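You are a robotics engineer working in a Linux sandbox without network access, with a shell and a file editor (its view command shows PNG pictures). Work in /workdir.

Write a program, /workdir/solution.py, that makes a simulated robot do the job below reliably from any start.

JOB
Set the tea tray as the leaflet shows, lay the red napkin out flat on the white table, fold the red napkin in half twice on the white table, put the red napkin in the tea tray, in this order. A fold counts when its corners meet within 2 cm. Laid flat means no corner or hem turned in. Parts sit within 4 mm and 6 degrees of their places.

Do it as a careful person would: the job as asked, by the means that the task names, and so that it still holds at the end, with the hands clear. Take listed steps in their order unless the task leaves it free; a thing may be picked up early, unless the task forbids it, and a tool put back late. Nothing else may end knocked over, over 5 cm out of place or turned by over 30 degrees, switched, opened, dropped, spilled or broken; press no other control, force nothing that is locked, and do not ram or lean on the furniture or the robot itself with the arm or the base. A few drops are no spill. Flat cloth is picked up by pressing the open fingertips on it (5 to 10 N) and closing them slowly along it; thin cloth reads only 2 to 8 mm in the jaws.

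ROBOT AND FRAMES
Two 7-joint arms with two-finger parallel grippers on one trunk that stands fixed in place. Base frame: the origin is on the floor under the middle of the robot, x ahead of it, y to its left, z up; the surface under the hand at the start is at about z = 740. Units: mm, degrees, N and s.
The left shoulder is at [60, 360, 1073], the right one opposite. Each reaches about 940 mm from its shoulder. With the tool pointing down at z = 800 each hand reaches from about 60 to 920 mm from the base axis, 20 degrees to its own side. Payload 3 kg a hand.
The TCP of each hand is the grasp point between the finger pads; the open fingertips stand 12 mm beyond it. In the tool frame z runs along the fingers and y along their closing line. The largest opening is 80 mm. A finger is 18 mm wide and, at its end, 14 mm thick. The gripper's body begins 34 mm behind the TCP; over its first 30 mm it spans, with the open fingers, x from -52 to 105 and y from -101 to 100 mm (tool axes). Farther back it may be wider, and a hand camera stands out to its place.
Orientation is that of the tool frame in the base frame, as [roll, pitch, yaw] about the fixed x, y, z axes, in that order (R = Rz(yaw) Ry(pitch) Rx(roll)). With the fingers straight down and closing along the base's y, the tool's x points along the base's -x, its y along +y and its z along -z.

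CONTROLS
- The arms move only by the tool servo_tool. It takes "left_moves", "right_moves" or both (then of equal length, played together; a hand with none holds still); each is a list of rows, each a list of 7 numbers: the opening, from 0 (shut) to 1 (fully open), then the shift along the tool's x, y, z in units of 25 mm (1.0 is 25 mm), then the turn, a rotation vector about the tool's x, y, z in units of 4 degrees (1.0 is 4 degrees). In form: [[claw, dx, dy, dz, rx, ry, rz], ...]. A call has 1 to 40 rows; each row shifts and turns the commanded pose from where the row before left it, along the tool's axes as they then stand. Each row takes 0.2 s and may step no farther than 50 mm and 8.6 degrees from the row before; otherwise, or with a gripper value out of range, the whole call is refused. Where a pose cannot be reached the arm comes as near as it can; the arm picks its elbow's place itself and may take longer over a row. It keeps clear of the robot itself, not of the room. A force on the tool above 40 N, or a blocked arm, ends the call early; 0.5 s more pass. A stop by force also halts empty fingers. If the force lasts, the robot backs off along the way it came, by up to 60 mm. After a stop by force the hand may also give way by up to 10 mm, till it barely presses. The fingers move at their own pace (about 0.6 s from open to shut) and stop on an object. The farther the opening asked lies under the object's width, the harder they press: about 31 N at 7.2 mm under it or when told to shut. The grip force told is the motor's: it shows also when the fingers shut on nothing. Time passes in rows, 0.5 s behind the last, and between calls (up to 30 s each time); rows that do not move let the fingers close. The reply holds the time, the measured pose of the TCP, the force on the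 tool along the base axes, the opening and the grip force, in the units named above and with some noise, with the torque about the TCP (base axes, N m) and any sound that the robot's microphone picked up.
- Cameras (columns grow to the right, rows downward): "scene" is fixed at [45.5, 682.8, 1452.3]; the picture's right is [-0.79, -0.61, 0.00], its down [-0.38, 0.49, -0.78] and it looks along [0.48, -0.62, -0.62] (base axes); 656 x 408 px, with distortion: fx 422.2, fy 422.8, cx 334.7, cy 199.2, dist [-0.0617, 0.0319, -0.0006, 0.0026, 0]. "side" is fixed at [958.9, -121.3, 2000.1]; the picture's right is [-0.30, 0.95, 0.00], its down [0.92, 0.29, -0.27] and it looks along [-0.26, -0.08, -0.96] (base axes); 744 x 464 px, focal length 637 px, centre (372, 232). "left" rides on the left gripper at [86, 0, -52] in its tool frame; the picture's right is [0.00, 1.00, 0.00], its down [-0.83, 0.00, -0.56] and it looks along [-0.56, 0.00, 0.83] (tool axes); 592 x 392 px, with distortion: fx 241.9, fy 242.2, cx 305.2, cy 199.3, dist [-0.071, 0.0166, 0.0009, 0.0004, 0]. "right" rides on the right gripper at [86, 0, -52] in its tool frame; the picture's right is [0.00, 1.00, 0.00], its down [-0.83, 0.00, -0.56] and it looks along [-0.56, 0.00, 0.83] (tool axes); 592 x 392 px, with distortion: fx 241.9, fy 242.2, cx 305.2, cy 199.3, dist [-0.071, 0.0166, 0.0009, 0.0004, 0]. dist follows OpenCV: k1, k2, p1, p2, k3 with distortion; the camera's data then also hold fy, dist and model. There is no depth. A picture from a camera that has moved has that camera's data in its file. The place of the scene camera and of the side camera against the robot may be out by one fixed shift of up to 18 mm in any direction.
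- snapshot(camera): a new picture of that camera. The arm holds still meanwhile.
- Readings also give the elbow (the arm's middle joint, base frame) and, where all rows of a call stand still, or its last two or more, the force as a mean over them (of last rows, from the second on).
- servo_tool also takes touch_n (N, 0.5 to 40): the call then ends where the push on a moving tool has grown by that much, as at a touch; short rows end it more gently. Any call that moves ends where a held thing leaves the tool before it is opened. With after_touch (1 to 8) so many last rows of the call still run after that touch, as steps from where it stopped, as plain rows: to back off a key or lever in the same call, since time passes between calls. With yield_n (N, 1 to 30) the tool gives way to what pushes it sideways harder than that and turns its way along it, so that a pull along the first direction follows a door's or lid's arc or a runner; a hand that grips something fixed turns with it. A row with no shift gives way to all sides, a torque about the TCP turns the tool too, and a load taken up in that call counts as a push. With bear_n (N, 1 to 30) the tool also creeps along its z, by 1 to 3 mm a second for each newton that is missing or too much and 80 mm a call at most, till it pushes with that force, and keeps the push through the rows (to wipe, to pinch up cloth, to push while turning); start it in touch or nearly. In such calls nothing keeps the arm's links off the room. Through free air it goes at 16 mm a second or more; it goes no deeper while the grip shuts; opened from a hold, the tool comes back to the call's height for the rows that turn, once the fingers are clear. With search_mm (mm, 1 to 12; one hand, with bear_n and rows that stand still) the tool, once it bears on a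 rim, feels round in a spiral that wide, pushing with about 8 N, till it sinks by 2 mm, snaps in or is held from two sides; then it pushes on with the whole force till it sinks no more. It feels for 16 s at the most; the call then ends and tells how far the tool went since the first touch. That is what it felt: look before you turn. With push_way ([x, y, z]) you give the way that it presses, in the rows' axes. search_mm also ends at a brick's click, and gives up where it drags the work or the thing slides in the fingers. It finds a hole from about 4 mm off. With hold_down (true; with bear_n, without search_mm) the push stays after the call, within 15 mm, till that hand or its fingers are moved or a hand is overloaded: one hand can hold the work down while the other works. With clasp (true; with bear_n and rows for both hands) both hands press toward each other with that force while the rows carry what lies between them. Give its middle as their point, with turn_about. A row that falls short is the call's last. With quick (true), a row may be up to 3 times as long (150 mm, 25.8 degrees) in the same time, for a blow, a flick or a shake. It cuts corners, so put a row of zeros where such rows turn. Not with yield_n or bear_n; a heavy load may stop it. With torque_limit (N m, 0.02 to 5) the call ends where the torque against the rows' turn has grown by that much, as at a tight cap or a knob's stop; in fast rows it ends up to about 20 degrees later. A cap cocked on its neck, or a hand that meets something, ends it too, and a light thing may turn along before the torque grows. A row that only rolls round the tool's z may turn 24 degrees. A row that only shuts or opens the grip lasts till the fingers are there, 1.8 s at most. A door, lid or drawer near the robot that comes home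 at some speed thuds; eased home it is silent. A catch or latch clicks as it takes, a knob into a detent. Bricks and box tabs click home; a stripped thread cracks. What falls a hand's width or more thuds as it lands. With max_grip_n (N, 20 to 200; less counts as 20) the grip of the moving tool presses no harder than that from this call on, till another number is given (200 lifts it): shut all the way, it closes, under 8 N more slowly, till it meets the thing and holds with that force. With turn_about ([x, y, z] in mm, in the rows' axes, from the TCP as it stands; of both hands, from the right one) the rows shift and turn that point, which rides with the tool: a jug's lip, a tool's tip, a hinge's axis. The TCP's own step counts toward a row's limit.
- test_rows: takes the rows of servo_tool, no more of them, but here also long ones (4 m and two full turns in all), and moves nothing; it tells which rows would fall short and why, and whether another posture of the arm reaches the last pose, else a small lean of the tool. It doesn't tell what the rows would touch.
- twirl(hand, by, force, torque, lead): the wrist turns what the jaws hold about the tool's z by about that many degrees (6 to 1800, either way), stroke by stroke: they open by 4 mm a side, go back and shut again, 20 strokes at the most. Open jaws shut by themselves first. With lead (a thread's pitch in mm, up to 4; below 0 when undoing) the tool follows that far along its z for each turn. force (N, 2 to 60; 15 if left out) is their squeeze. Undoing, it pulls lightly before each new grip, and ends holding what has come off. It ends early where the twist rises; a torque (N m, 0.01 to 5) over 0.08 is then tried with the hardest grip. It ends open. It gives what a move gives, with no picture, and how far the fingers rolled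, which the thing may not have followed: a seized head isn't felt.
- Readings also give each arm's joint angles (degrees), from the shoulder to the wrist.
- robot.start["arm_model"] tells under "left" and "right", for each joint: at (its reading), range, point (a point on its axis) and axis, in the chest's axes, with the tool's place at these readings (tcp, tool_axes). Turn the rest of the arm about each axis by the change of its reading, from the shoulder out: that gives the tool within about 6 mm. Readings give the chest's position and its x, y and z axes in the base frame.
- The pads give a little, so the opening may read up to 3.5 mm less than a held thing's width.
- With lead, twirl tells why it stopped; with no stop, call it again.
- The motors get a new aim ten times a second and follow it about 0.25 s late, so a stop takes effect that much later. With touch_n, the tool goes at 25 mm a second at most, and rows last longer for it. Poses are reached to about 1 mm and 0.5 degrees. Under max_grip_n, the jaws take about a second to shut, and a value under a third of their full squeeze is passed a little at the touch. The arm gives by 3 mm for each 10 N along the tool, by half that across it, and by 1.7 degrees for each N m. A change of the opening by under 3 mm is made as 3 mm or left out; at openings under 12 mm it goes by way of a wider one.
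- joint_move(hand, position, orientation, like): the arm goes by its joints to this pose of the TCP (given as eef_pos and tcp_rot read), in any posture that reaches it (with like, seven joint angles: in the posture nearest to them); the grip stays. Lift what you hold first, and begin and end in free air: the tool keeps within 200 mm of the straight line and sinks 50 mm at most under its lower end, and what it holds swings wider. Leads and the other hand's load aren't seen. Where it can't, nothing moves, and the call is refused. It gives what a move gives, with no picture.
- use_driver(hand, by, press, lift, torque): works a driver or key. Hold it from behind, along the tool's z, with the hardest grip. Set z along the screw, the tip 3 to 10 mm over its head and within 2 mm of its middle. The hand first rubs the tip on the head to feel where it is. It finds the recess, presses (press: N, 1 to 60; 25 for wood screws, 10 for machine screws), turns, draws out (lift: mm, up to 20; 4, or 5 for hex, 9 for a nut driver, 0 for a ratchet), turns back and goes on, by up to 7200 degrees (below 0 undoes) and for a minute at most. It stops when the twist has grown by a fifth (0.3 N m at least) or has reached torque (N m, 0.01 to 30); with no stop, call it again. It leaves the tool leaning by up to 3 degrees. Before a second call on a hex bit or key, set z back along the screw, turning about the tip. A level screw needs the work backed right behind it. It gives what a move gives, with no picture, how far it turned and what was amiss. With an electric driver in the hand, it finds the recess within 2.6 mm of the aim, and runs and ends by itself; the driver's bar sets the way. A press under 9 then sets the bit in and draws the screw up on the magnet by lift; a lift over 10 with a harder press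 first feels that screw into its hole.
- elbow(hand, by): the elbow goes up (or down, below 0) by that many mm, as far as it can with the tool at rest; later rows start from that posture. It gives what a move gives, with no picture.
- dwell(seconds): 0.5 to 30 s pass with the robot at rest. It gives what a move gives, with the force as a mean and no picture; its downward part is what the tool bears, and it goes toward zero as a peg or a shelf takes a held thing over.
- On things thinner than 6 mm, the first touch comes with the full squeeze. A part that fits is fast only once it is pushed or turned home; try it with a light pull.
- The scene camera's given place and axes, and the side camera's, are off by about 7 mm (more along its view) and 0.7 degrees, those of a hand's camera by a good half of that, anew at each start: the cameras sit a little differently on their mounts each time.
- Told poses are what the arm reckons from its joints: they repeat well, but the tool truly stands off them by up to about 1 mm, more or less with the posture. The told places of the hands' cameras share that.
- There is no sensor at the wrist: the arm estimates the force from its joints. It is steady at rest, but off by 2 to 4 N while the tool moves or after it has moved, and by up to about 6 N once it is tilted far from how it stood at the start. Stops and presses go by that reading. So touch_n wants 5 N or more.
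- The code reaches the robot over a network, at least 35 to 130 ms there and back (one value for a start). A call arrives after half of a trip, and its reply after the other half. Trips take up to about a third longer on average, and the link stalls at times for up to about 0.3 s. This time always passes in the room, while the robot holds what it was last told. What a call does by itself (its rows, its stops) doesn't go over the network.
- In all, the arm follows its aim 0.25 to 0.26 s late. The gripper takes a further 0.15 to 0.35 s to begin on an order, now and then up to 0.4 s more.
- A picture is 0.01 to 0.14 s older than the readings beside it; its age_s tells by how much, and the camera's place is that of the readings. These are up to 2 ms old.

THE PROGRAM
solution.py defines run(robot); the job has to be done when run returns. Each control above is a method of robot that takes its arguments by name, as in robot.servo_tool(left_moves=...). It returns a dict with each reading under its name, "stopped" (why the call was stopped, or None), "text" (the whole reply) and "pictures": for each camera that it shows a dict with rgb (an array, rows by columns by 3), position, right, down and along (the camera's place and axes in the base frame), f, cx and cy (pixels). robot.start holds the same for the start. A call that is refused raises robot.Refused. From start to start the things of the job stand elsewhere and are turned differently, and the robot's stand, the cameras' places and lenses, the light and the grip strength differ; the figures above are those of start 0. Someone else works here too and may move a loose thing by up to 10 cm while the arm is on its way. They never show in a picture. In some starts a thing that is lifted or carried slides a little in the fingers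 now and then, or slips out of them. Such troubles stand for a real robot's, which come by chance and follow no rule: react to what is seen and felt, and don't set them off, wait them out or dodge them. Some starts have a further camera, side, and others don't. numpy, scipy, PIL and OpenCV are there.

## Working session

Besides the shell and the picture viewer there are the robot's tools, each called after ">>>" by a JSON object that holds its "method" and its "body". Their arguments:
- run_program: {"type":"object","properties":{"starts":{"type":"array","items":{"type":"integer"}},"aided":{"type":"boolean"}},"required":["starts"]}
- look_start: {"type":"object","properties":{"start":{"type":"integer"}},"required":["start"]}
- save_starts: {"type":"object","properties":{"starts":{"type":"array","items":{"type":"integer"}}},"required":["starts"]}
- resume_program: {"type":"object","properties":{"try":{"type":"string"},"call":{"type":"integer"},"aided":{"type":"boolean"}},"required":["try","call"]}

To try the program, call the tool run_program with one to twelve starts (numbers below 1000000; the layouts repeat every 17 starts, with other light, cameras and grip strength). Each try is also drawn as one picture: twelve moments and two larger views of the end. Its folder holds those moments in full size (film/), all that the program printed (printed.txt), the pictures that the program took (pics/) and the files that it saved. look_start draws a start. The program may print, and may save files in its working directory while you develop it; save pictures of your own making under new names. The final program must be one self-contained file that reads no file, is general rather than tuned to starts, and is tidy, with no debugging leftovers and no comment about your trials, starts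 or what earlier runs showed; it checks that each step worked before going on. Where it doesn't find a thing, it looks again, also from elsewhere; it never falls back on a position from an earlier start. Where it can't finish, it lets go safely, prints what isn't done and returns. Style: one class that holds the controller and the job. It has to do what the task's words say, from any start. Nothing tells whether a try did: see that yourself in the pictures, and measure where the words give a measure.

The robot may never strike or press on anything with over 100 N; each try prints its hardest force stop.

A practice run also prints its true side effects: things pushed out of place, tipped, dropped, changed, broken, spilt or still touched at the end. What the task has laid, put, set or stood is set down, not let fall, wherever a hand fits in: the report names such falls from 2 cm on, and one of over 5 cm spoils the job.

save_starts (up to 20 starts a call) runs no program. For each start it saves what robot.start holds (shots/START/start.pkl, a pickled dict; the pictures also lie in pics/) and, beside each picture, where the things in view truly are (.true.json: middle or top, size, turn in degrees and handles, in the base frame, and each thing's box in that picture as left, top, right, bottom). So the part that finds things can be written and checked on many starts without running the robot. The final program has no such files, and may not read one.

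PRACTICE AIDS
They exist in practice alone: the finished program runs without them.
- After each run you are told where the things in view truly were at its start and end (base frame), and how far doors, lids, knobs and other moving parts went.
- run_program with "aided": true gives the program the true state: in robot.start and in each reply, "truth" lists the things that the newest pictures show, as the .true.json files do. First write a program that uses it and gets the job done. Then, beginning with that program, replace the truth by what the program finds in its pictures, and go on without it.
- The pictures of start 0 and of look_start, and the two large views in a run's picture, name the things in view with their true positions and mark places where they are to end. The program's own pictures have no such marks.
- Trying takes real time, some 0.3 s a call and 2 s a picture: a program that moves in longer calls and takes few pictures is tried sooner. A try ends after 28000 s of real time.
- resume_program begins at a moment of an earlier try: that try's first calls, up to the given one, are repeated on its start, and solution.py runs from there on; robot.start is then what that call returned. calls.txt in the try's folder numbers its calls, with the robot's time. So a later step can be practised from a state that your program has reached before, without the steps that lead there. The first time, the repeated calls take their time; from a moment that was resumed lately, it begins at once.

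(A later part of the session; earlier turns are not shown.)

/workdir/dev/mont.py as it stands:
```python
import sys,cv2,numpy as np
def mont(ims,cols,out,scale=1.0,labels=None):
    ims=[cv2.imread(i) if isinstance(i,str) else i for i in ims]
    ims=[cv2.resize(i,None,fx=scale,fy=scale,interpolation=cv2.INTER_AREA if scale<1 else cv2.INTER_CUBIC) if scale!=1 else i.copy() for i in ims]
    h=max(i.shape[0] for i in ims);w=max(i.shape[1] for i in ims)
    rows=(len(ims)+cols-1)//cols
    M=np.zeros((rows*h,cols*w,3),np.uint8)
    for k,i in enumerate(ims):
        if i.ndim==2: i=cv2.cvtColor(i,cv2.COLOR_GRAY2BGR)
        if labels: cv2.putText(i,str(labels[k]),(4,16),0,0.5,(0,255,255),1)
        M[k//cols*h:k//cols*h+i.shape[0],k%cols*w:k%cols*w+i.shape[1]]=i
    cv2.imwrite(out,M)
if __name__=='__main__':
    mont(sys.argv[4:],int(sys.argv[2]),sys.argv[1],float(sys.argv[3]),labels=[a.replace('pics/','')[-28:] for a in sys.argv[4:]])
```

>>> {"method": "run_program", "body": {"starts": [522,523,524,525,526,527,528,529,530,531,532,533]}}

```text
start 522: the program ran to its end; ended at 520 s after 256 calls; force stops 0; side effects: none; picture: runs/124_start522/film.png
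truly, at the start (base frame, mm): tea glass middle [501.0, -24.0, 784.0], turned 87.0 degrees; tea infuser middle [470.0, -502.0, 776.0], turned -30.0 degrees; sugar pot middle [420.0, -335.0, 768.0], turned 45.0 degrees; sugar pot lid middle [414.0, -101.0, 756.0], turned 109.0 degrees; milk jug middle [423.0, -228.0, 774.0], turned 96.0 degrees; red napkin middle [651.0, 157.0, 744.0], its own corners [[678.0, 115.0, 741.0], [816.0, 285.0, 741.0], [609.0, 139.0, 741.0], [481.0, 39.0, 741.0]], 70% lying open; white table top [675.0, -167.0, 740.0], turned 90.0 degrees; tea tray top [625.0, -212.0, 747.0], turned -90.0 degrees; tea tray middle [625.0, -260.0, 750.0], turned -90.0 degrees; leaflet middle [874.0, -157.0, 873.0], turned -90.0 degrees
truly, at the end (base frame, mm): tea glass middle [712.0, -390.0, 791.0], turned 87.0 degrees; tea infuser middle [712.0, -389.0, 811.0], turned -30.0 degrees; sugar pot middle [624.0, -390.0, 775.0], turned 14.0 degrees; sugar pot lid middle [625.0, -389.0, 811.0], turned 153.0 degrees; milk jug middle [540.0, -389.0, 781.0], turned 96.0 degrees; red napkin middle [615.0, -192.0, 751.0], its own corners [[538.0, -112.0, 749.0], [547.0, -108.0, 749.0], [548.0, -159.0, 779.0], [544.0, -120.0, 748.0]], 26% lying open; white table top [675.0, -167.0, 740.0], turned 90.0 degrees; tea tray top [625.0, -212.0, 747.0], turned -90.0 degrees; pizza box right lid wing middle [440.0, 609.0, 741.0], turned to 0.0 degrees (shut 90.0, open 0.0); pizza box lid middle [558.0, 613.0, 741.0], turned to 0.0 degrees (shut 90.0, open 0.0); pizza box back wall middle [558.0, 740.0, 741.0], turned to -0.0 degrees (shut 90.0, open 0.0); pizza box lid flap middle [558.0, 490.0, 741.0], turned to 0.0 degrees (shut 90.0, open 0.0); pizza box left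 lid wing middle [675.0, 609.0, 741.0], turned to 0.0 degrees (shut 90.0, open 0.0); tea tray middle [625.0, -260.0, 750.0], turned -90.0 degrees; pizza box left back ear middle [685.0, 740.0, 741.0], turned to 0.0 degrees (shut 90.0, open 0.0)
truly, parts that move: pizza box right lid wing turns from 90 (shut) to 0 (open) degrees: 0 at the start, 0 to 0 on the way, 0 at the end; pizza box lid turns from 90 (shut) to 0 (open) degrees: 0 at the start, 0 to 0 on the way, 0 at the end; pizza box back wall turns from 90 (shut) to 0 (open) degrees: -0 at the start, -0 to -0 on the way, -0 at the end; pizza box lid flap turns from 90 (shut) to 0 (open) degrees: 0 at the start, 0 to 0 on the way, 0 at the end; pizza box left lid wing turns from 90 (shut) to 0 (open) degrees: 0 at the start, 0 to 0 on the way, 0 at the end; pizza box left back ear turns from 90 (shut) to 0 (open) degrees: 0 at the start, 0 to 0 on the way, 0 at the end
The tray is set, and the napkin lies folded in it.

start 523: the program ran to its end; ended at 521 s after 256 calls; force stops 0; side effects: none; picture: runs/124_start523/film.png
truly, at the start (base frame, mm): tea glass middle [483.0, 22.0, 784.0], turned 166.0 degrees; tea infuser middle [519.0, -437.0, 776.0], turned -164.0 degrees; sugar pot middle [536.0, -322.0, 768.0], turned 90.0 degrees; sugar pot lid middle [519.0, -148.0, 756.0], turned 93.0 degrees; milk jug middle [498.0, -230.0, 774.0], turned 91.0 degrees; red napkin middle [716.0, 169.0, 744.0], its own corners [[741.0, 126.0, 741.0], [888.0, 288.0, 741.0], [674.0, 153.0, 741.0], [541.0, 59.0, 741.0]], 71% lying open; white table top [775.0, -167.0, 740.0], turned 90.0 degrees; tea tray top [725.0, -212.0, 747.0], turned -90.0 degrees; tea tray middle [725.0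, -260.0, 750.0], turned -90.0 degrees; pizza box lid flap middle [658.0, 490.0, 741.0], turned to 0.0 degrees (shut 90.0, open 0.0); leaflet middle [982.0, -254.0, 873.0], turned -89.0 degrees
truly, at the end (base frame, mm): tea glass middle [811.0, -389.0, 791.0], turned 165.0 degrees; tea infuser middle [811.0, -389.0, 811.0], turned -164.0 degrees; sugar pot middle [726.0, -390.0, 775.0], turned 30.0 degrees; sugar pot lid middle [725.0, -389.0, 811.0], turned 49.0 degrees; milk jug middle [639.0, -389.0, 781.0], turned 91.0 degrees; red napkin middle [710.0, -197.0, 749.0], its own corners [[645.0, -112.0, 748.0], [644.0, -113.0, 749.0], [645.0, -120.0, 753.0], [648.0, -119.0, 748.0]], 27% lying open; white table top [775.0, -167.0, 740.0], turned 90.0 degrees; tea tray top [725.0, -212.0, 747.0], turned -90.0 degrees; pizza box right lid wing middle [541.0, 609.0, 741.0], turned to 0.0 degrees (shut 90.0, open 0.0); pizza box right back ear middle [531.0, 740.0, 741.0], turned to 0.0 degrees (shut 90.0, open 0.0); pizza box right side middle [531.0, 872.0, 741.0], turned to 0.0 degrees (shut 90.0, open 0.0); pizza box lid middle [658.0, 612.0, 741.0], turned to 0.0 degrees (shut 90.0, open 0.0); pizza box back wall middle [658.0, 739.0, 741.0], turned to -0.0 degrees (shut 90.0, open 0.0); pizza box lid flap middle [658.0, 490.0, 741.0], turned to 0.0 degrees (shut 90.0, open 0.0)
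truly, parts that move: pizza box lid flap turns from 90 (shut) to 0 (open) degrees: 0 at the start, 0 to 0 on the way, 0 at the end; pizza box right lid wing turns from 90 (shut) to 0 (open) degrees: 0 at the start, 0 to 0 on the way, 0 at the end; pizza box right back ear turns from 90 (shut) to 0 (open) degrees: 0 at the start, 0 to 0 on the way, 0 at the end; pizza box right side turns from 90 (shut) to 0 (open) degrees: 0 at the start, 0 to 0 on the way, 0 at the end; pizza box lid turns from 90 (shut) to 0 (open) degrees: 0 at the start, 0 to 0 on the way, 0 at the end; pizza box back wall turns from 90 (shut) to 0 (open) degrees: -0 at the start, -0 to -0 on the way, -0 at the end; pizza box left lid wing turns from 90 (shut) to 0 (open) degrees: 0 at the start, 0 to 0 on the way, 0 at the end
The tray is set, and the napkin lies folded in it.

start 524: the program ran to its end; ended at 599 s after 290 calls; force stops 0; side effects: none; picture: runs/124_start524/film.png
truly, at the start (base frame, mm): tea glass middle [481.0, 67.0, 784.0], turned -71.0 degrees; tea infuser middle [461.0, -375.0, 776.0], turned 50.0 degrees; sugar pot middle [489.0, -244.0, 768.0], turned -4.0 degrees; sugar pot lid middle [465.0, -39.0, 756.0], turned 179.0 degrees; milk jug middle [492.0, -153.0, 774.0], turned -2.0 degrees; red napkin middle [675.0, 262.0, 744.0], its own corners [[701.0, 219.0, 741.0], [841.0, 388.0, 741.0], [633.0, 244.0, 741.0], [504.0, 146.0, 741.0]], 70% lying open; white table top [725.0, -67.0, 740.0], turned 90.0 degrees; tea tray top [675.0, -112.0, 747.0], turned -90.0 degrees; tea tray middle [675.0, -160.0, 750.0], turned -90.0 degrees; leaflet middle [934.0, -184.0, 873.0], turned -92.0 degrees; pizza box lid flap middle [608.0,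 590.0, 741.0], turned to 0.0 degrees (shut 90.0, open 0.0)
truly, at the end (base frame, mm): tea glass middle [762.0, -289.0, 791.0], turned -71.0 degrees; tea infuser middle [762.0, -289.0, 811.0], turned 50.0 degrees; sugar pot middle [676.0, -289.0, 775.0], turned -49.0 degrees; sugar pot lid middle [675.0, -289.0, 811.0], turned -136.0 degrees; milk jug middle [589.0, -290.0, 781.0], turned 0.0 degrees; red napkin middle [657.0, -96.0, 749.0], its own corners [[590.0, -13.0, 749.0], [593.0, -12.0, 749.0], [591.0, -21.0, 752.0], [594.0, -19.0, 748.0]], 26% lying open; white table top [725.0, -67.0, 740.0], turned 90.0 degrees; tea tray top [675.0, -112.0, 747.0], turned -90.0 degrees; pizza box right lid wing middle [491.0, 709.0, 741.0], turned to 0.0 degrees (shut 90.0, open 0.0); pizza box lid flap middle [608.0, 590.0, 741.0], turned to 0.0 degrees (shut 90.0, open 0.0); pizza box lid middle [608.0, 712.0, 741.0], turned to 0.0 degrees (shut 90.0, open 0.0)
truly, parts that move: pizza box lid flap turns from 90 (shut) to 0 (open) degrees: 0 at the start, 0 to 0 on the way, 0 at the end; pizza box lid turns from 90 (shut) to 0 (open) degrees: 0 at the start, 0 to 0 on the way, 0 at the end; pizza box right lid wing turns from 90 (shut) to 0 (open) degrees: 0 at the start, 0 to 0 on the way, 0 at the end; pizza box right back ear turns from 90 (shut) to 0 (open) degrees: 0 at the start, 0 to 0 on the way, 0 at the end; pizza box back wall turns from 90 (shut) to 0 (open) degrees: -0 at the start, -0 to -0 on the way, -0 at the end; pizza box left lid wing turns from 90 (shut) to 0 (open) degrees: 0 at the start, 0 to 0 on the way, 0 at the end
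The tray is set, and the napkin lies folded in it.

start 525: the program ran to its end; ended at 530 s after 258 calls; force stops 0; side effects: none; picture: runs/124_start525/film.png
truly, at the start (base frame, mm): tea glass middle [387.0, 93.0, 784.0], turned 110.0 degrees; tea infuser middle [482.0, -530.0, 776.0], turned -104.0 degrees; sugar pot middle [420.0, -278.0, 768.0], turned 53.0 degrees; sugar pot lid middle [415.0, -66.0, 756.0], turned 69.0 degrees; milk jug middle [424.0, -181.0, 774.0], turned 98.0 degrees; red napkin middle [605.0, 247.0, 744.0], its own corners [[632.0, 204.0, 741.0], [772.0, 373.0, 741.0], [563.0, 229.0, 741.0], [435.0, 131.0, 741.0]], 71% lying open; white table top [675.0, -117.0, 740.0], turned 90.0 degrees; tea tray top [625.0, -162.0, 747.0], turned -90.0 degrees; tea tray middle [625.0, -210.0, 750.0], turned -90.0 degrees; leaflet middle [895.0, -180.0, 873.0], turned -88.0 degrees
truly, at the end (base frame, mm): tea glass middle [712.0, -339.0, 791.0], turned 110.0 degrees; tea infuser middle [713.0, -338.0, 811.0], turned -104.0 degrees; sugar pot middle [626.0, -338.0, 775.0], turned 8.0 degrees; sugar pot lid middle [626.0, -337.0, 811.0], turned 128.0 degrees; milk jug middle [537.0, -339.0, 781.0], turned 98.0 degrees; red napkin middle [612.0, -143.0, 749.0], its own corners [[536.0, -66.0, 748.0], [543.0, -63.0, 749.0], [545.0, -73.0, 755.0], [539.0, -71.0, 748.0]], 27% lying open; white table top [675.0, -117.0, 740.0], turned 90.0 degrees; tea tray top [625.0, -162.0, 747.0], turned -90.0 degrees; pizza box right lid wing middle [440.0, 659.0, 741.0], turned to 0.0 degrees (shut 90.0, open 0.0); pizza box right back ear middle [431.0, 790.0, 741.0], turned to 0.0 degrees (shut 90.0, open 0.0); pizza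 box lid middle [558.0, 663.0, 741.0], turned to 0.0 degrees (shut 90.0, open 0.0); pizza box lid flap middle [558.0, 540.0, 741.0], turned to 0.0 degrees (shut 90.0, open 0.0); pizza box back wall middle [558.0, 790.0, 741.0], turned to -0.0 degrees (shut 90.0, open 0.0); pizza box left lid wing middle [675.0, 659.0, 741.0], turned to 0.0 degrees (shut 90.0, open 0.0)
truly, parts that move: pizza box right lid wing turns from 90 (shut) to 0 (open) degrees: 0 at the start, 0 to 0 on the way, 0 at the end; pizza box right back ear turns from 90 (shut) to 0 (open) degrees: 0 at the start, 0 to 0 on the way, 0 at the end; pizza box lid turns from 90 (shut) to 0 (open) degrees: 0 at the start, 0 to 0 on the way, 0 at the end; pizza box lid flap turns from 90 (shut) to 0 (open) degrees: 0 at the start, 0 to 0 on the way, 0 at the end; pizza box back wall turns from 90 (shut) to 0 (open) degrees: -0 at the start, -0 to -0 on the way, -0 at the end; pizza box left lid wing turns from 90 (shut) to 0 (open) degrees: 0 at the start, 0 to 0 on the way, 0 at the end
The tray is set, and the napkin lies folded in it.

start 526: the program ran to its end; ended at 514 s after 250 calls; force stops 0; side effects: none; picture: runs/124_start526/film.png
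truly, at the start (base frame, mm): tea glass middle [406.0, 2.0, 784.0], turned 94.0 degrees; tea infuser middle [416.0, -468.0, 776.0], turned -29.0 degrees; sugar pot middle [425.0, -294.0, 768.0], turned 115.0 degrees; sugar pot lid middle [407.0, -94.0, 756.0], turned 47.0 degrees; milk jug middle [382.0, -188.0, 774.0], turned -86.0 degrees; red napkin middle [613.0, 210.0, 744.0], its own corners [[648.0, 173.0, 741.0], [750.0, 367.0, 741.0], [577.0, 184.0, 741.0], [471.0, 61.0, 741.0]], 71% lying open; white table top [675.0, -117.0, 740.0], turned 90.0 degrees; tea tray top [625.0, -162.0, 747.0], turned -90.0 degrees; tea tray middle [625.0, -210.0, 750.0], turned -90.0 degrees; leaflet middle [879.0, -207.0, 873.0], turned -92.0 degrees
truly, at the end (base frame, mm): tea glass middle [712.0, -339.0, 791.0], turned 94.0 degrees; tea infuser middle [713.0, -339.0, 811.0], turned -29.0 degrees; sugar pot middle [625.0, -339.0, 775.0], turned 55.0 degrees; sugar pot lid middle [625.0, -339.0, 811.0], turned 137.0 degrees; milk jug middle [539.0, -341.0, 781.0], turned -86.0 degrees; red napkin middle [609.0, -150.0, 750.0], its own corners [[541.0, -68.0, 748.0], [541.0, -66.0, 750.0], [542.0, -74.0, 752.0], [545.0, -75.0, 748.0]], 27% lying open; white table top [675.0, -117.0, 740.0], turned 90.0 degrees; tea tray top [625.0, -162.0, 747.0], turned -90.0 degrees; pizza box right lid wing middle [441.0, 659.0, 741.0], turned to 0.0 degrees (shut 90.0, open 0.0); pizza box lid middle [558.0, 662.0, 741.0], turned to 0.0 degrees (shut 90.0, open 0.0); pizza box lid flap middle [558.0, 540.0, 741.0], turned to 0.0 degrees (shut 90.0, open 0.0); pizza box back wall middle [558.0, 789.0, 741.0], turned to -0.0 degrees (shut 90.0, open 0.0); pizza box left lid wing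 middle [675.0, 659.0, 741.0], turned to 0.0 degrees (shut 90.0, open 0.0)
truly, parts that move: pizza box right lid wing turns from 90 (shut) to 0 (open) degrees: 0 at the start, 0 to 0 on the way, 0 at the end; pizza box lid turns from 90 (shut) to 0 (open) degrees: 0 at the start, 0 to 0 on the way, 0 at the end; pizza box lid flap turns from 90 (shut) to 0 (open) degrees: 0 at the start, 0 to 0 on the way, 0 at the end; pizza box left lid wing turns from 90 (shut) to 0 (open) degrees: 0 at the start, 0 to 0 on the way, 0 at the end; pizza box right back ear turns from 90 (shut) to 0 (open) degrees: 0 at the start, 0 to 0 on the way, 0 at the end; pizza box back wall turns from 90 (shut) to 0 (open) degrees: -0 at the start, -0 to -0 on the way, -0 at the end; pizza box right side turns from 90 (shut) to 0 (open) degrees: 0 at the start, 0 to 0 on the way, 0 at the end; pizza box left back ear turns from 90 (shut) to 0 (open) degrees: 0 at the start, 0 to 0 on the way, 0 at the end
The tray is set, and the napkin lies folded in it.

start 527: the program ran to its end; ended at 533 s after 252 calls; force stops 0; side effects: none; picture: runs/124_start527/film.png
truly, at the start (base frame, mm): tea glass middle [531.0, 30.0, 784.0], turned -82.0 degrees; tea infuser middle [610.0, -426.0, 776.0], turned -148.0 degrees; sugar pot middle [525.0, -297.0, 768.0], turned -134.0 degrees; sugar pot lid middle [522.0, -53.0, 756.0], turned 75.0 degrees; milk jug middle [496.0, -150.0, 774.0], turned 91.0 degrees; red napkin middle [694.0, 279.0, 744.0], its own corners [[735.0, 251.0, 741.0], [798.0, 460.0, 741.0], [662.0, 246.0, 741.0], [583.0, 105.0, 741.0]], 70% lying open; white table top [775.0, -67.0, 740.0], turned 90.0 degrees; tea tray top [725.0, -112.0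, 747.0], turned -90.0 degrees; tea tray middle [725.0, -160.0, 750.0], turned -90.0 degrees
truly, at the end (base frame, mm): tea glass middle [812.0, -289.0, 791.0], turned -81.0 degrees; tea infuser middle [813.0, -289.0, 811.0], turned -150.0 degrees; sugar pot middle [724.0, -289.0, 775.0], turned -134.0 degrees; sugar pot lid middle [723.0, -288.0, 811.0], turned 165.0 degrees; milk jug middle [640.0, -289.0, 781.0], turned 91.0 degrees; red napkin middle [711.0, -94.0, 749.0], its own corners [[639.0, -14.0, 748.0], [638.0, -16.0, 749.0], [641.0, -24.0, 754.0], [645.0, -20.0, 748.0]], 26% lying open; white table top [775.0, -67.0, 740.0], turned 90.0 degrees; tea tray top [725.0, -112.0, 747.0], turned -90.0 degrees; pizza box right lid wing middle [540.0, 709.0, 741.0], turned to 0.0 degrees (shut 90.0, open 0.0); pizza box lid flap middle [658.0, 590.0, 741.0], turned to 0.0 degrees (shut 90.0, open 0.0); pizza box lid middle [658.0, 713.0, 741.0], turned to 0.0 degrees (shut 90.0, open 0.0)
truly, parts that move: pizza box right lid wing turns from 90 (shut) to 0 (open) degrees: 0 at the start, 0 to 0 on the way, 0 at the end; pizza box lid flap turns from 90 (shut) to 0 (open) degrees: 0 at the start, 0 to 0 on the way, 0 at the end; pizza box lid turns from 90 (shut) to 0 (open) degrees: 0 at the start, 0 to 0 on the way, 0 at the end; pizza box left lid wing turns from 90 (shut) to 0 (open) degrees: 0 at the start, 0 to 0 on the way, 0 at the end; pizza box back wall turns from 90 (shut) to 0 (open) degrees: -0 at the start, -0 to -0 on the way, -0 at the end
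The tray is set, and the napkin lies folded in it.

start 528: the program ran to its end; ended at 548 s after 265 calls; force stops 0; side effects: none; picture: runs/124_start528/film.png
truly, at the start (base frame, mm): tea glass middle [505.0, -33.0, 784.0], turned 56.0 degrees; tea infuser middle [534.0, -444.0, 776.0], turned 124.0 degrees; sugar pot middle [532.0, -573.0, 768.0], turned -118.0 degrees; sugar pot lid middle [513.0, -275.0, 756.0], turned -137.0 degrees; milk jug middle [499.0, -177.0, 774.0], turned 156.0 degrees; red napkin middle [755.0, 161.0, 744.0], its own corners [[794.0, 128.0, 741.0], [869.0, 336.0, 741.0], [722.0, 130.0, 741.0], [634.0, -7.0, 741.0]], 71% lying open; white table top [775.0, -167.0, 740.0], turned 90.0 degrees; tea tray top [725.0, -212.0, 747.0], turned -90.0 degrees; tea tray middle [725.0, -260.0, 750.0], turned -90.0 degrees; pizza box lid flap middle [658.0, 490.0, 741.0], turned to 0.0 degrees (shut 90.0, open 0.0)
truly, at the end (base frame, mm): tea glass middle [810.0, -389.0, 791.0], turned 56.0 degrees; tea infuser middle [810.0, -389.0, 811.0], turned 123.0 degrees; sugar pot middle [725.0, -391.0, 775.0], turned -117.0 degrees; sugar pot lid middle [724.0, -390.0, 811.0], turned 132.0 degrees; milk jug middle [639.0, -390.0, 781.0], turned 155.0 degrees; red napkin middle [710.0, -192.0, 749.0], its own corners [[636.0, -116.0, 749.0], [637.0, -116.0, 750.0], [639.0, -122.0, 751.0], [641.0, -121.0, 748.0]], 26% lying open; white table top [775.0, -167.0, 740.0], turned 90.0 degrees; tea tray top [725.0, -212.0, 747.0], turned -90.0 degrees; pizza box right lid wing middle [540.0, 609.0, 741.0], turned to 0.0 degrees (shut 90.0, open 0.0); pizza box lid middle [658.0, 613.0, 741.0], turned to 0.0 degrees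 (shut 90.0, open 0.0); pizza box back wall middle [658.0, 740.0, 741.0], turned to -0.0 degrees (shut 90.0, open 0.0); pizza box lid flap middle [658.0, 490.0, 741.0], turned to 0.0 degrees (shut 90.0, open 0.0)
truly, parts that move: pizza box lid flap turns from 90 (shut) to 0 (open) degrees: 0 at the start, 0 to 0 on the way, 0 at the end; pizza box right lid wing turns from 90 (shut) to 0 (open) degrees: 0 at the start, 0 to 0 on the way, 0 at the end; pizza box lid turns from 90 (shut) to 0 (open) degrees: 0 at the start, 0 to 0 on the way, 0 at the end; pizza box back wall turns from 90 (shut) to 0 (open) degrees: -0 at the start, -0 to -0 on the way, -0 at the end; pizza box left lid wing turns from 90 (shut) to 0 (open) degrees: 0 at the start, 0 to 0 on the way, 0 at the end
The tray is set, and the napkin lies folded in it.

start 529: the program ran to its end; ended at 537 s after 261 calls; force stops 0; side effects: none; picture: runs/124_start529/film.png
truly, at the start (base frame, mm): tea glass middle [459.0, -109.0, 784.0], turned 72.0 degrees; tea infuser middle [479.0, -538.0, 776.0], turned -97.0 degrees; sugar pot middle [464.0, -427.0, 768.0], turned -91.0 degrees; sugar pot lid middle [456.0, -192.0, 756.0], turned 86.0 degrees; milk jug middle [457.0, -340.0, 774.0], turned -67.0 degrees; red napkin middle [684.0, 133.0, 744.0], its own corners [[712.0, 90.0, 741.0], [843.0, 268.0, 741.0], [643.0, 113.0, 741.0], [520.0, 8.0, 741.0]], 71% lying open; white table top [725.0, -217.0, 740.0], turned 90.0 degrees; tea tray top [675.0, -262.0, 747.0], turned -90.0 degrees; tea tray middle [675.0, -310.0, 750.0], turned -90.0 degrees; leaflet middle [931.0, -338.0, 873.0], turned -90.0 degrees
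truly, at the end (base frame, mm): tea glass middle [762.0, -439.0, 791.0], turned 73.0 degrees; tea infuser middle [762.0, -438.0, 811.0], turned -96.0 degrees; sugar pot middle [674.0, -439.0, 775.0], turned -136.0 degrees; sugar pot lid middle [674.0, -439.0, 811.0], turned 86.0 degrees; milk jug middle [589.0, -439.0, 781.0], turned -67.0 degrees; red napkin middle [657.0, -238.0, 750.0], its own corners [[582.0, -163.0, 749.0], [583.0, -162.0, 749.0], [586.0, -167.0, 750.0], [586.0, -172.0, 748.0]], 27% lying open; white table top [725.0, -217.0, 740.0], turned 90.0 degrees; tea tray top [675.0, -262.0, 747.0], turned -90.0 degrees; pizza box right lid wing middle [490.0, 559.0, 741.0], turned to 0.0 degrees (shut 90.0, open 0.0); pizza box back wall middle [608.0, 690.0, 741.0], turned to -0.0 degrees (shut 90.0, open 0.0); pizza box lid middle [608.0, 563.0, 741.0], turned to 0.0 degrees (shut 90.0, open 0.0); pizza box lid flap middle [608.0, 440.0, 741.0], turned to 0.0 degrees (shut 90.0, open 0.0); tea tray middle [675.0, -310.0, 750.0], turned -90.0 degrees
truly, parts that move: pizza box right lid wing turns from 90 (shut) to 0 (open) degrees: 0 at the start, 0 to 0 on the way, 0 at the end; pizza box lid turns from 90 (shut) to 0 (open) degrees: 0 at the start, 0 to 0 on the way, 0 at the end; pizza box lid flap turns from 90 (shut) to 0 (open) degrees: 0 at the start, 0 to 0 on the way, 0 at the end; pizza box right back ear turns from 90 (shut) to 0 (open) degrees: 0 at the start, 0 to 0 on the way, 0 at the end; pizza box right side turns from 90 (shut) to 0 (open) degrees: 0 at the start, 0 to 0 on the way, 0 at the end; pizza box back wall turns from 90 (shut) to 0 (open) degrees: -0 at the start, -0 to -0 on the way, -0 at the end; pizza box left lid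 wing turns from 90 (shut) to 0 (open) degrees: 0 at the start, 0 to 0 on the way, 0 at the end
The tray is set, and the napkin lies folded in it.

start 530: the program ran to its end; ended at 512 s after 250 calls; force stops 0; side effects: none; picture: runs/124_start530/film.png
truly, at the start (base frame, mm): tea glass middle [481.0, -27.0, 784.0], turned -146.0 degrees; tea infuser middle [570.0, -508.0, 776.0], turned 27.0 degrees; sugar pot middle [539.0, -332.0, 768.0], turned 103.0 degrees; sugar pot lid middle [539.0, -120.0, 756.0], turned -78.0 degrees; milk jug middle [511.0, -244.0, 774.0], turned 112.0 degrees; red napkin middle [669.0, 195.0, 744.0], its own corners [[701.0, 156.0, 741.0], [819.0, 341.0, 741.0], [630.0, 172.0, 741.0], [514.0, 59.0, 741.0]], 71% lying open; white table top [775.0, -167.0, 740.0], turned 90.0 degrees; tea tray top [725.0, -212.0, 747.0], turned -90.0 degrees; tea tray middle [725.0, -260.0, 750.0], turned -90.0 degrees
truly, at the end (base frame, mm): tea glass middle [810.0, -390.0, 791.0], turned -147.0 degrees; tea infuser middle [809.0, -390.0, 811.0], turned 28.0 degrees; sugar pot middle [724.0, -388.0, 775.0], turned 43.0 degrees; sugar pot lid middle [724.0, -388.0, 811.0], turned -18.0 degrees; milk jug middle [638.0, -389.0, 781.0], turned 112.0 degrees; red napkin middle [709.0, -194.0, 750.0], its own corners [[641.0, -111.0, 749.0], [643.0, -109.0, 749.0], [644.0, -121.0, 755.0], [645.0, -117.0, 748.0]], 26% lying open; white table top [775.0, -167.0, 740.0], turned 90.0 degrees; tea tray top [725.0, -212.0, 747.0], turned -90.0 degrees; pizza box right lid wing middle [540.0, 609.0, 741.0], turned to 0.0 degrees (shut 90.0, open 0.0); pizza box lid middle [658.0, 613.0, 741.0], turned to 0.0 degrees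 (shut 90.0, open 0.0); pizza box lid flap middle [658.0, 490.0, 741.0], turned to 0.0 degrees (shut 90.0, open 0.0)
truly, parts that move: pizza box right lid wing turns from 90 (shut) to 0 (open) degrees: 0 at the start, 0 to 0 on the way, 0 at the end; pizza box lid turns from 90 (shut) to 0 (open) degrees: 0 at the start, 0 to 0 on the way, 0 at the end; pizza box back wall turns from 90 (shut) to 0 (open) degrees: -0 at the start, -0 to -0 on the way, -0 at the end; pizza box lid flap turns from 90 (shut) to 0 (open) degrees: 0 at the start, 0 to 0 on the way, 0 at the end; pizza box right back ear turns from 90 (shut) to 0 (open) degrees: 0 at the start, 0 to 0 on the way, 0 at the end; pizza box right side turns from 90 (shut) to 0 (open) degrees: 0 at the start, 0 to 0 on the way, 0 at the end; pizza box left lid wing turns from 90 (shut) to 0 (open) degrees: 0 at the start, 0 to 0 on the way, 0 at the end
The tray is set, and the napkin lies folded in it.

start 531: the program ran to its end; ended at 543 s after 260 calls; force stops 0; side effects: none; picture: runs/124_start531/film.png
truly, at the start (base frame, mm): tea glass middle [372.0, -89.0, 784.0], turned 69.0 degrees; tea infuser middle [379.0, -534.0, 776.0], turned -179.0 degrees; sugar pot middle [490.0, -608.0, 768.0], turned -135.0 degrees; sugar pot lid middle [388.0, -200.0, 756.0], turned 163.0 degrees; milk jug middle [329.0, -315.0, 774.0], turned 27.0 degrees; red napkin middle [588.0, 85.0, 744.0], its own corners [[623.0, 48.0, 741.0], [724.0, 243.0, 741.0], [551.0, 58.0, 741.0], [447.0, -65.0, 741.0]], 70% lying open; white table top [625.0, -217.0, 740.0], turned 90.0 degrees; tea tray top [575.0, -262.0, 747.0], turned -90.0 degrees; tea tray middle [575.0, -310.0, 750.0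], turned -90.0 degrees
truly, at the end (base frame, mm): tea glass middle [661.0, -439.0, 791.0], turned 69.0 degrees; tea infuser middle [662.0, -439.0, 811.0], turned 180.0 degrees; sugar pot middle [574.0, -440.0, 775.0], turned -137.0 degrees; sugar pot lid middle [573.0, -440.0, 811.0], turned -122.0 degrees; milk jug middle [489.0, -440.0, 781.0], turned 27.0 degrees; red napkin middle [563.0, -244.0, 749.0], its own corners [[490.0, -166.0, 748.0], [491.0, -163.0, 749.0], [493.0, -175.0, 756.0], [493.0, -174.0, 748.0]], 26% lying open; white table top [625.0, -217.0, 740.0], turned 90.0 degrees; tea tray top [575.0, -262.0, 747.0], turned -90.0 degrees; pizza box right lid wing middle [390.0, 559.0, 741.0], turned to 0.0 degrees (shut 90.0, open 0.0); pizza box back wall middle [508.0, 690.0, 741.0], turned to -0.0 degrees (shut 90.0, open 0.0); pizza box lid middle [508.0, 563.0, 741.0], turned to 0.0 degrees (shut 90.0, open 0.0); pizza box middle [508.0, 822.0, 741.0], turned -180.0 degrees; tea tray middle [575.0, -310.0, 750.0], turned -90.0 degrees; pizza box lid flap middle [508.0, 440.0, 741.0], turned to 0.0 degrees (shut 90.0, open 0.0); pizza box left back ear middle [635.0, 690.0, 741.0], turned to 0.0 degrees (shut 90.0, open 0.0); pizza box left lid wing middle [625.0, 559.0, 741.0], turned to 0.0 degrees (shut 90.0, open 0.0)
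truly, parts that move: pizza box right lid wing turns from 90 (shut) to 0 (open) degrees: 0 at the start, 0 to 0 on the way, 0 at the end; pizza box lid turns from 90 (shut) to 0 (open) degrees: 0 at the start, 0 to 0 on the way, 0 at the end; pizza box lid flap turns from 90 (shut) to 0 (open) degrees: 0 at the start, 0 to 0 on the way, 0 at the end; pizza box left lid wing turns from 90 (shut) to 0 (open) degrees: 0 at the start, 0 to 0 on the way, 0 at the end; pizza box back wall turns from 90 (shut) to 0 (open) degrees: -0 at the start, -0 to -0 on the way, -0 at the end; pizza box left back ear turns from 90 (shut) to 0 (open) degrees: 0 at the start, 0 to 0 on the way, 0 at the end; pizza box left side turns from 90 (shut) to 0 (open) degrees: 0 at the start, 0 to 0 on the way, 0 at the end
The tray is set, and the napkin lies folded in it.

start 532: the program ran to its end; ended at 599 s after 292 calls; force stops 0; side effects: none; picture: runs/124_start532/film.png
truly, at the start (base frame, mm): tea glass middle [466.0, -47.0, 784.0], turned -137.0 degrees; tea infuser middle [492.0, -501.0, 776.0], turned -153.0 degrees; sugar pot middle [471.0, -364.0, 768.0], turned -169.0 degrees; sugar pot lid middle [452.0, -154.0, 756.0], turned -41.0 degrees; milk jug middle [461.0, -252.0, 774.0], turned 153.0 degrees; red napkin middle [624.0, 192.0, 744.0], its own corners [[663.0, 162.0, 741.0], [733.0, 370.0, 741.0], [591.0, 160.0, 741.0], [507.0, 21.0, 741.0]], 71% lying open; white table top [725.0, -167.0, 740.0], turned 90.0 degrees; tea tray top [675.0, -212.0, 747.0], turned -90.0 degrees; tea tray middle [675.0, -260.0, 750.0], turned -90.0 degrees; pizza box lid flap middle [608.0, 490.0, 741.0], turned to 0.0 degrees (shut 90.0, open 0.0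)
truly, at the end (base frame, mm): tea glass middle [761.0, -387.0, 791.0], turned -136.0 degrees; tea infuser middle [760.0, -386.0, 811.0], turned -101.0 degrees; sugar pot middle [674.0, -387.0, 775.0], turned 146.0 degrees; sugar pot lid middle [675.0, -387.0, 811.0], turned 34.0 degrees; milk jug middle [590.0, -389.0, 781.0], turned 155.0 degrees; red napkin middle [659.0, -194.0, 750.0], its own corners [[583.0, -121.0, 749.0], [586.0, -118.0, 749.0], [588.0, -124.0, 750.0], [587.0, -125.0, 748.0]], 27% lying open; white table top [725.0, -167.0, 740.0], turned 90.0 degrees; tea tray top [675.0, -211.0, 747.0], turned -90.0 degrees; pizza box right lid wing middle [490.0, 609.0, 741.0], turned to 0.0 degrees (shut 90.0, open 0.0); pizza box lid middle [608.0, 613.0, 741.0], turned to 0.0 degrees (shut 90.0, open 0.0); pizza box back wall middle [608.0, 740.0, 741.0], turned to -0.0 degrees (shut 90.0, open 0.0); pizza box lid flap middle [608.0, 490.0, 741.0], turned to 0.0 degrees (shut 90.0, open 0.0)
truly, parts that move: pizza box lid flap turns from 90 (shut) to 0 (open) degrees: 0 at the start, 0 to 0 on the way, 0 at the end; pizza box right lid wing turns from 90 (shut) to 0 (open) degrees: 0 at the start, 0 to 0 on the way, 0 at the end; pizza box lid turns from 90 (shut) to 0 (open) degrees: 0 at the start, 0 to 0 on the way, 0 at the end; pizza box right back ear turns from 90 (shut) to 0 (open) degrees: 0 at the start, 0 to 0 on the way, 0 at the end; pizza box right side turns from 90 (shut) to 0 (open) degrees: 0 at the start, 0 to 0 on the way, 0 at the end; pizza box left lid wing turns from 90 (shut) to 0 (open) degrees: 0 at the start, 0 to 0 on the way, 0 at the end; pizza box back wall turns from 90 (shut) to 0 (open) degrees: -0 at the start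, -0 to -0 on the way, -0 at the end
The tray is set, and the napkin lies folded in it.

start 533: the program ran to its end; ended at 529 s after 264 calls; force stops 0; side effects: none; picture: runs/124_start533/film.png
truly, at the start (base frame, mm): tea glass middle [416.0, 10.0, 784.0], turned 124.0 degrees; tea infuser middle [437.0, -465.0, 776.0], turned 53.0 degrees; sugar pot middle [417.0, -356.0, 768.0], turned 29.0 degrees; sugar pot lid middle [424.0, -104.0, 756.0], turned 105.0 degrees; milk jug middle [437.0, -193.0, 774.0], turned 101.0 degrees; red napkin middle [546.0, 214.0, 744.0], its own corners [[584.0, 180.0, 741.0], [671.0, 381.0, 741.0], [512.0, 185.0, 741.0], [416.0, 53.0, 741.0]], 70% lying open; white table top [675.0, -117.0, 740.0], turned 90.0 degrees; tea tray top [625.0, -162.0, 747.0], turned -90.0 degrees; tea tray middle [625.0, -210.0, 750.0], turned -90.0 degrees; leaflet middle [891.0, -250.0, 873.0], turned -87.0 degrees
truly, at the end (base frame, mm): tea glass middle [713.0, -339.0, 791.0], turned 124.0 degrees; tea infuser middle [713.0, -339.0, 811.0], turned 59.0 degrees; sugar pot middle [624.0, -339.0, 775.0], turned 29.0 degrees; sugar pot lid middle [624.0, -339.0, 811.0], turned -180.0 degrees; milk jug middle [538.0, -340.0, 781.0], turned 101.0 degrees; red napkin middle [610.0, -147.0, 749.0], its own corners [[541.0, -64.0, 749.0], [544.0, -64.0, 749.0], [545.0, -73.0, 755.0], [546.0, -71.0, 748.0]], 26% lying open; white table top [675.0, -117.0, 740.0], turned 90.0 degrees; tea tray top [625.0, -162.0, 747.0], turned -90.0 degrees; pizza box right lid wing middle [440.0, 659.0, 741.0], turned to 0.0 degrees (shut 90.0, open 0.0); pizza box lid middle [558.0, 663.0, 741.0], turned to 0.0 degrees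 (shut 90.0, open 0.0); pizza box lid flap middle [558.0, 540.0, 741.0], turned to 0.0 degrees (shut 90.0, open 0.0); pizza box back wall middle [558.0, 790.0, 741.0], turned to -0.0 degrees (shut 90.0, open 0.0); pizza box left lid wing middle [675.0, 659.0, 741.0], turned to 0.0 degrees (shut 90.0, open 0.0)
truly, parts that move: pizza box right lid wing turns from 90 (shut) to 0 (open) degrees: 0 at the start, 0 to 0 on the way, 0 at the end; pizza box lid turns from 90 (shut) to 0 (open) degrees: 0 at the start, 0 to 0 on the way, 0 at the end; pizza box lid flap turns from 90 (shut) to 0 (open) degrees: 0 at the start, 0 to 0 on the way, 0 at the end; pizza box back wall turns from 90 (shut) to 0 (open) degrees: -0 at the start, -0 to -0 on the way, -0 at the end; pizza box left lid wing turns from 90 (shut) to 0 (open) degrees: 0 at the start, 0 to 0 on the way, 0 at the end
The tray is set, and the napkin lies folded in it.
```

```bash
cd /workdir && ls runs/124_start522 runs/124_start522/pics | head -120 | tr '\n' ' '; cat dev/st.py | head -60; cat dev/pp.py
```

```text
runs/124_start522: calls.txt film film.png pics printed.txt solution.py  runs/124_start522/pics: 000_left.json 000_left.png 000_right.json 000_right.png 000_scene.json 000_scene.png 000_side.json 000_side.png 005_right.json 005_right.png 007_right.json 007_right.png 010_right.json 010_right.png 012_right.json 012_right.png 015_right.json 015_right.png 017_right.json 017_right.png 020_right.json 020_right.png 023_right.json 023_right.png 028_right.json 028_right.png 030_right.json 030_right.png 034_right.json 034_right.png 039_right.json 039_right.png 042_right.json 042_right.png 051_right.json 051_right.png 056_right.json 056_right.png 059_right.json 059_right.png 068_right.json 068_right.png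 073_right.json 073_right.png 076_right.json 076_right.png 084_right.json 084_right.png 089_right.json 089_right.png 092_right.json 092_right.png 100_right.json 100_right.png 105_right.json 105_right.png 110_left.json 110_left.png 112_left.json 112_left.png 114_left.json 114_left.png 116_left.json 116_left.png 119_left.json 119_left.png 126_left.json 126_left.png 130_left.json 130_left.png 135_left.json 135_left.png 140_left.json 140_left.png 145_left.json 145_left.png 149_left.json 149_left.png 154_left.json 154_left.png 161_left.json 161_left.png 165_left.json 165_left.png 172_left.json 172_left.png 198_left.json 198_left.png 200_left.json 200_left.png 206_left.json 206_left.png 220_left.json 220_left.png 228_right.json 228_right.png 235_right.json 235_right.png 237_right.json 237_right.png 245_right.json 245_right.png 252_right.json 252_right.png 258_right.json 258_right.png 264_right.json 264_right.png 271_right.json 271_right.png 285_right.json import sys,glob,re
def f(l): return re.sub(r'.*size \[(\S+), (\S+)\] gap (\d+).*\] ?(\(.*) top (\d+).* max (\d+)',r'\1x\2 g\3 \4 t\5 m\6',re.sub(r'\[ *([\d.]+)\. +([\d.]+)\. *\]',r'[\1, \2]',l.strip())).replace('.0','')
for d in sorted(glob.glob(f'/workdir/runs/{int(sys.argv[1]):03d}_*'),key=lambda d:int(d.split('start')[-1])):
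    L=[l for l in open(d+'/log.txt') if re.match(r'(S|N|F2|P|H|T) ',l)]
    print(d.split('start')[-1], [l.strip()[2:40] for l in L if re.search('FAILED|ASIDE|SEARCH|sits.*False|HIGH|RETAKEN|EMPTY|OVER',l)],' '.join(l.strip()[2:].replace('left','L').replace('right','R') for l in L if l[0]=='H'))
    for k,l in enumerate(L):
        N=[x for x in L[:k] if x[0]=='N']
        if l.startswith('S fold1'): print('  f1',l.split()[2],f(N[-1]))
        if l.startswith('S fold2'): print('  f2',l.split()[2],f(N[-1]),'pre',N[-2].split()[-1],[x[3:24] for x in L[:k] if x[0]=='F'][-1])
        if l.startswith('S end'): print('  end',N[-1].split(' yaw')[0][3:],f(N[-1]),'pre',N[-2].split()[-1],'tip',N[-3].split()[-1])
        if l.startswith('T scooped') and len(sys.argv)>2: print('    ',l.strip()[10:])
"""pp.py run_start cols scale first:last|i,j [crop]  - pictures of a plain run, by position in the pics folder"""
import sys,glob,cv2,numpy as np
sys.path.insert(0,'/workdir/dev')
from mont import mont
ims=[];lab=[]
for a in sys.argv[1].split(','):
    r,s=a.split('_'); F=sorted(f for f in glob.glob(f'/workdir/runs/{int(r):03d}_*start{s}/pics/*.png') if not f.split('/')[-1].startswith('000'))
    F.sort(key=lambda f:int(f.split('/')[-1].split('_')[0]))
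    for i in [i%len(F) for p in sys.argv[4].split(',') for i in (range(*map(int,p.split(':'))) if ':' in p else [int(p)])]:
        im=cv2.imread(F[i])
        if len(sys.argv)>5: x0,x1,y0,y1=map(int,sys.argv[5].split(',')); im=im[y0:y1,x0:x1].copy()
        ims.append(np.clip(im*(220/np.percentile(im,99)),0,255).astype(np.uint8)); lab.append(f'{s}:{i} '+F[i].split('/')[-1][:-4])
mont(ims,int(sys.argv[2]),'/workdir/v/a.png',float(sys.argv[3]),lab)
```

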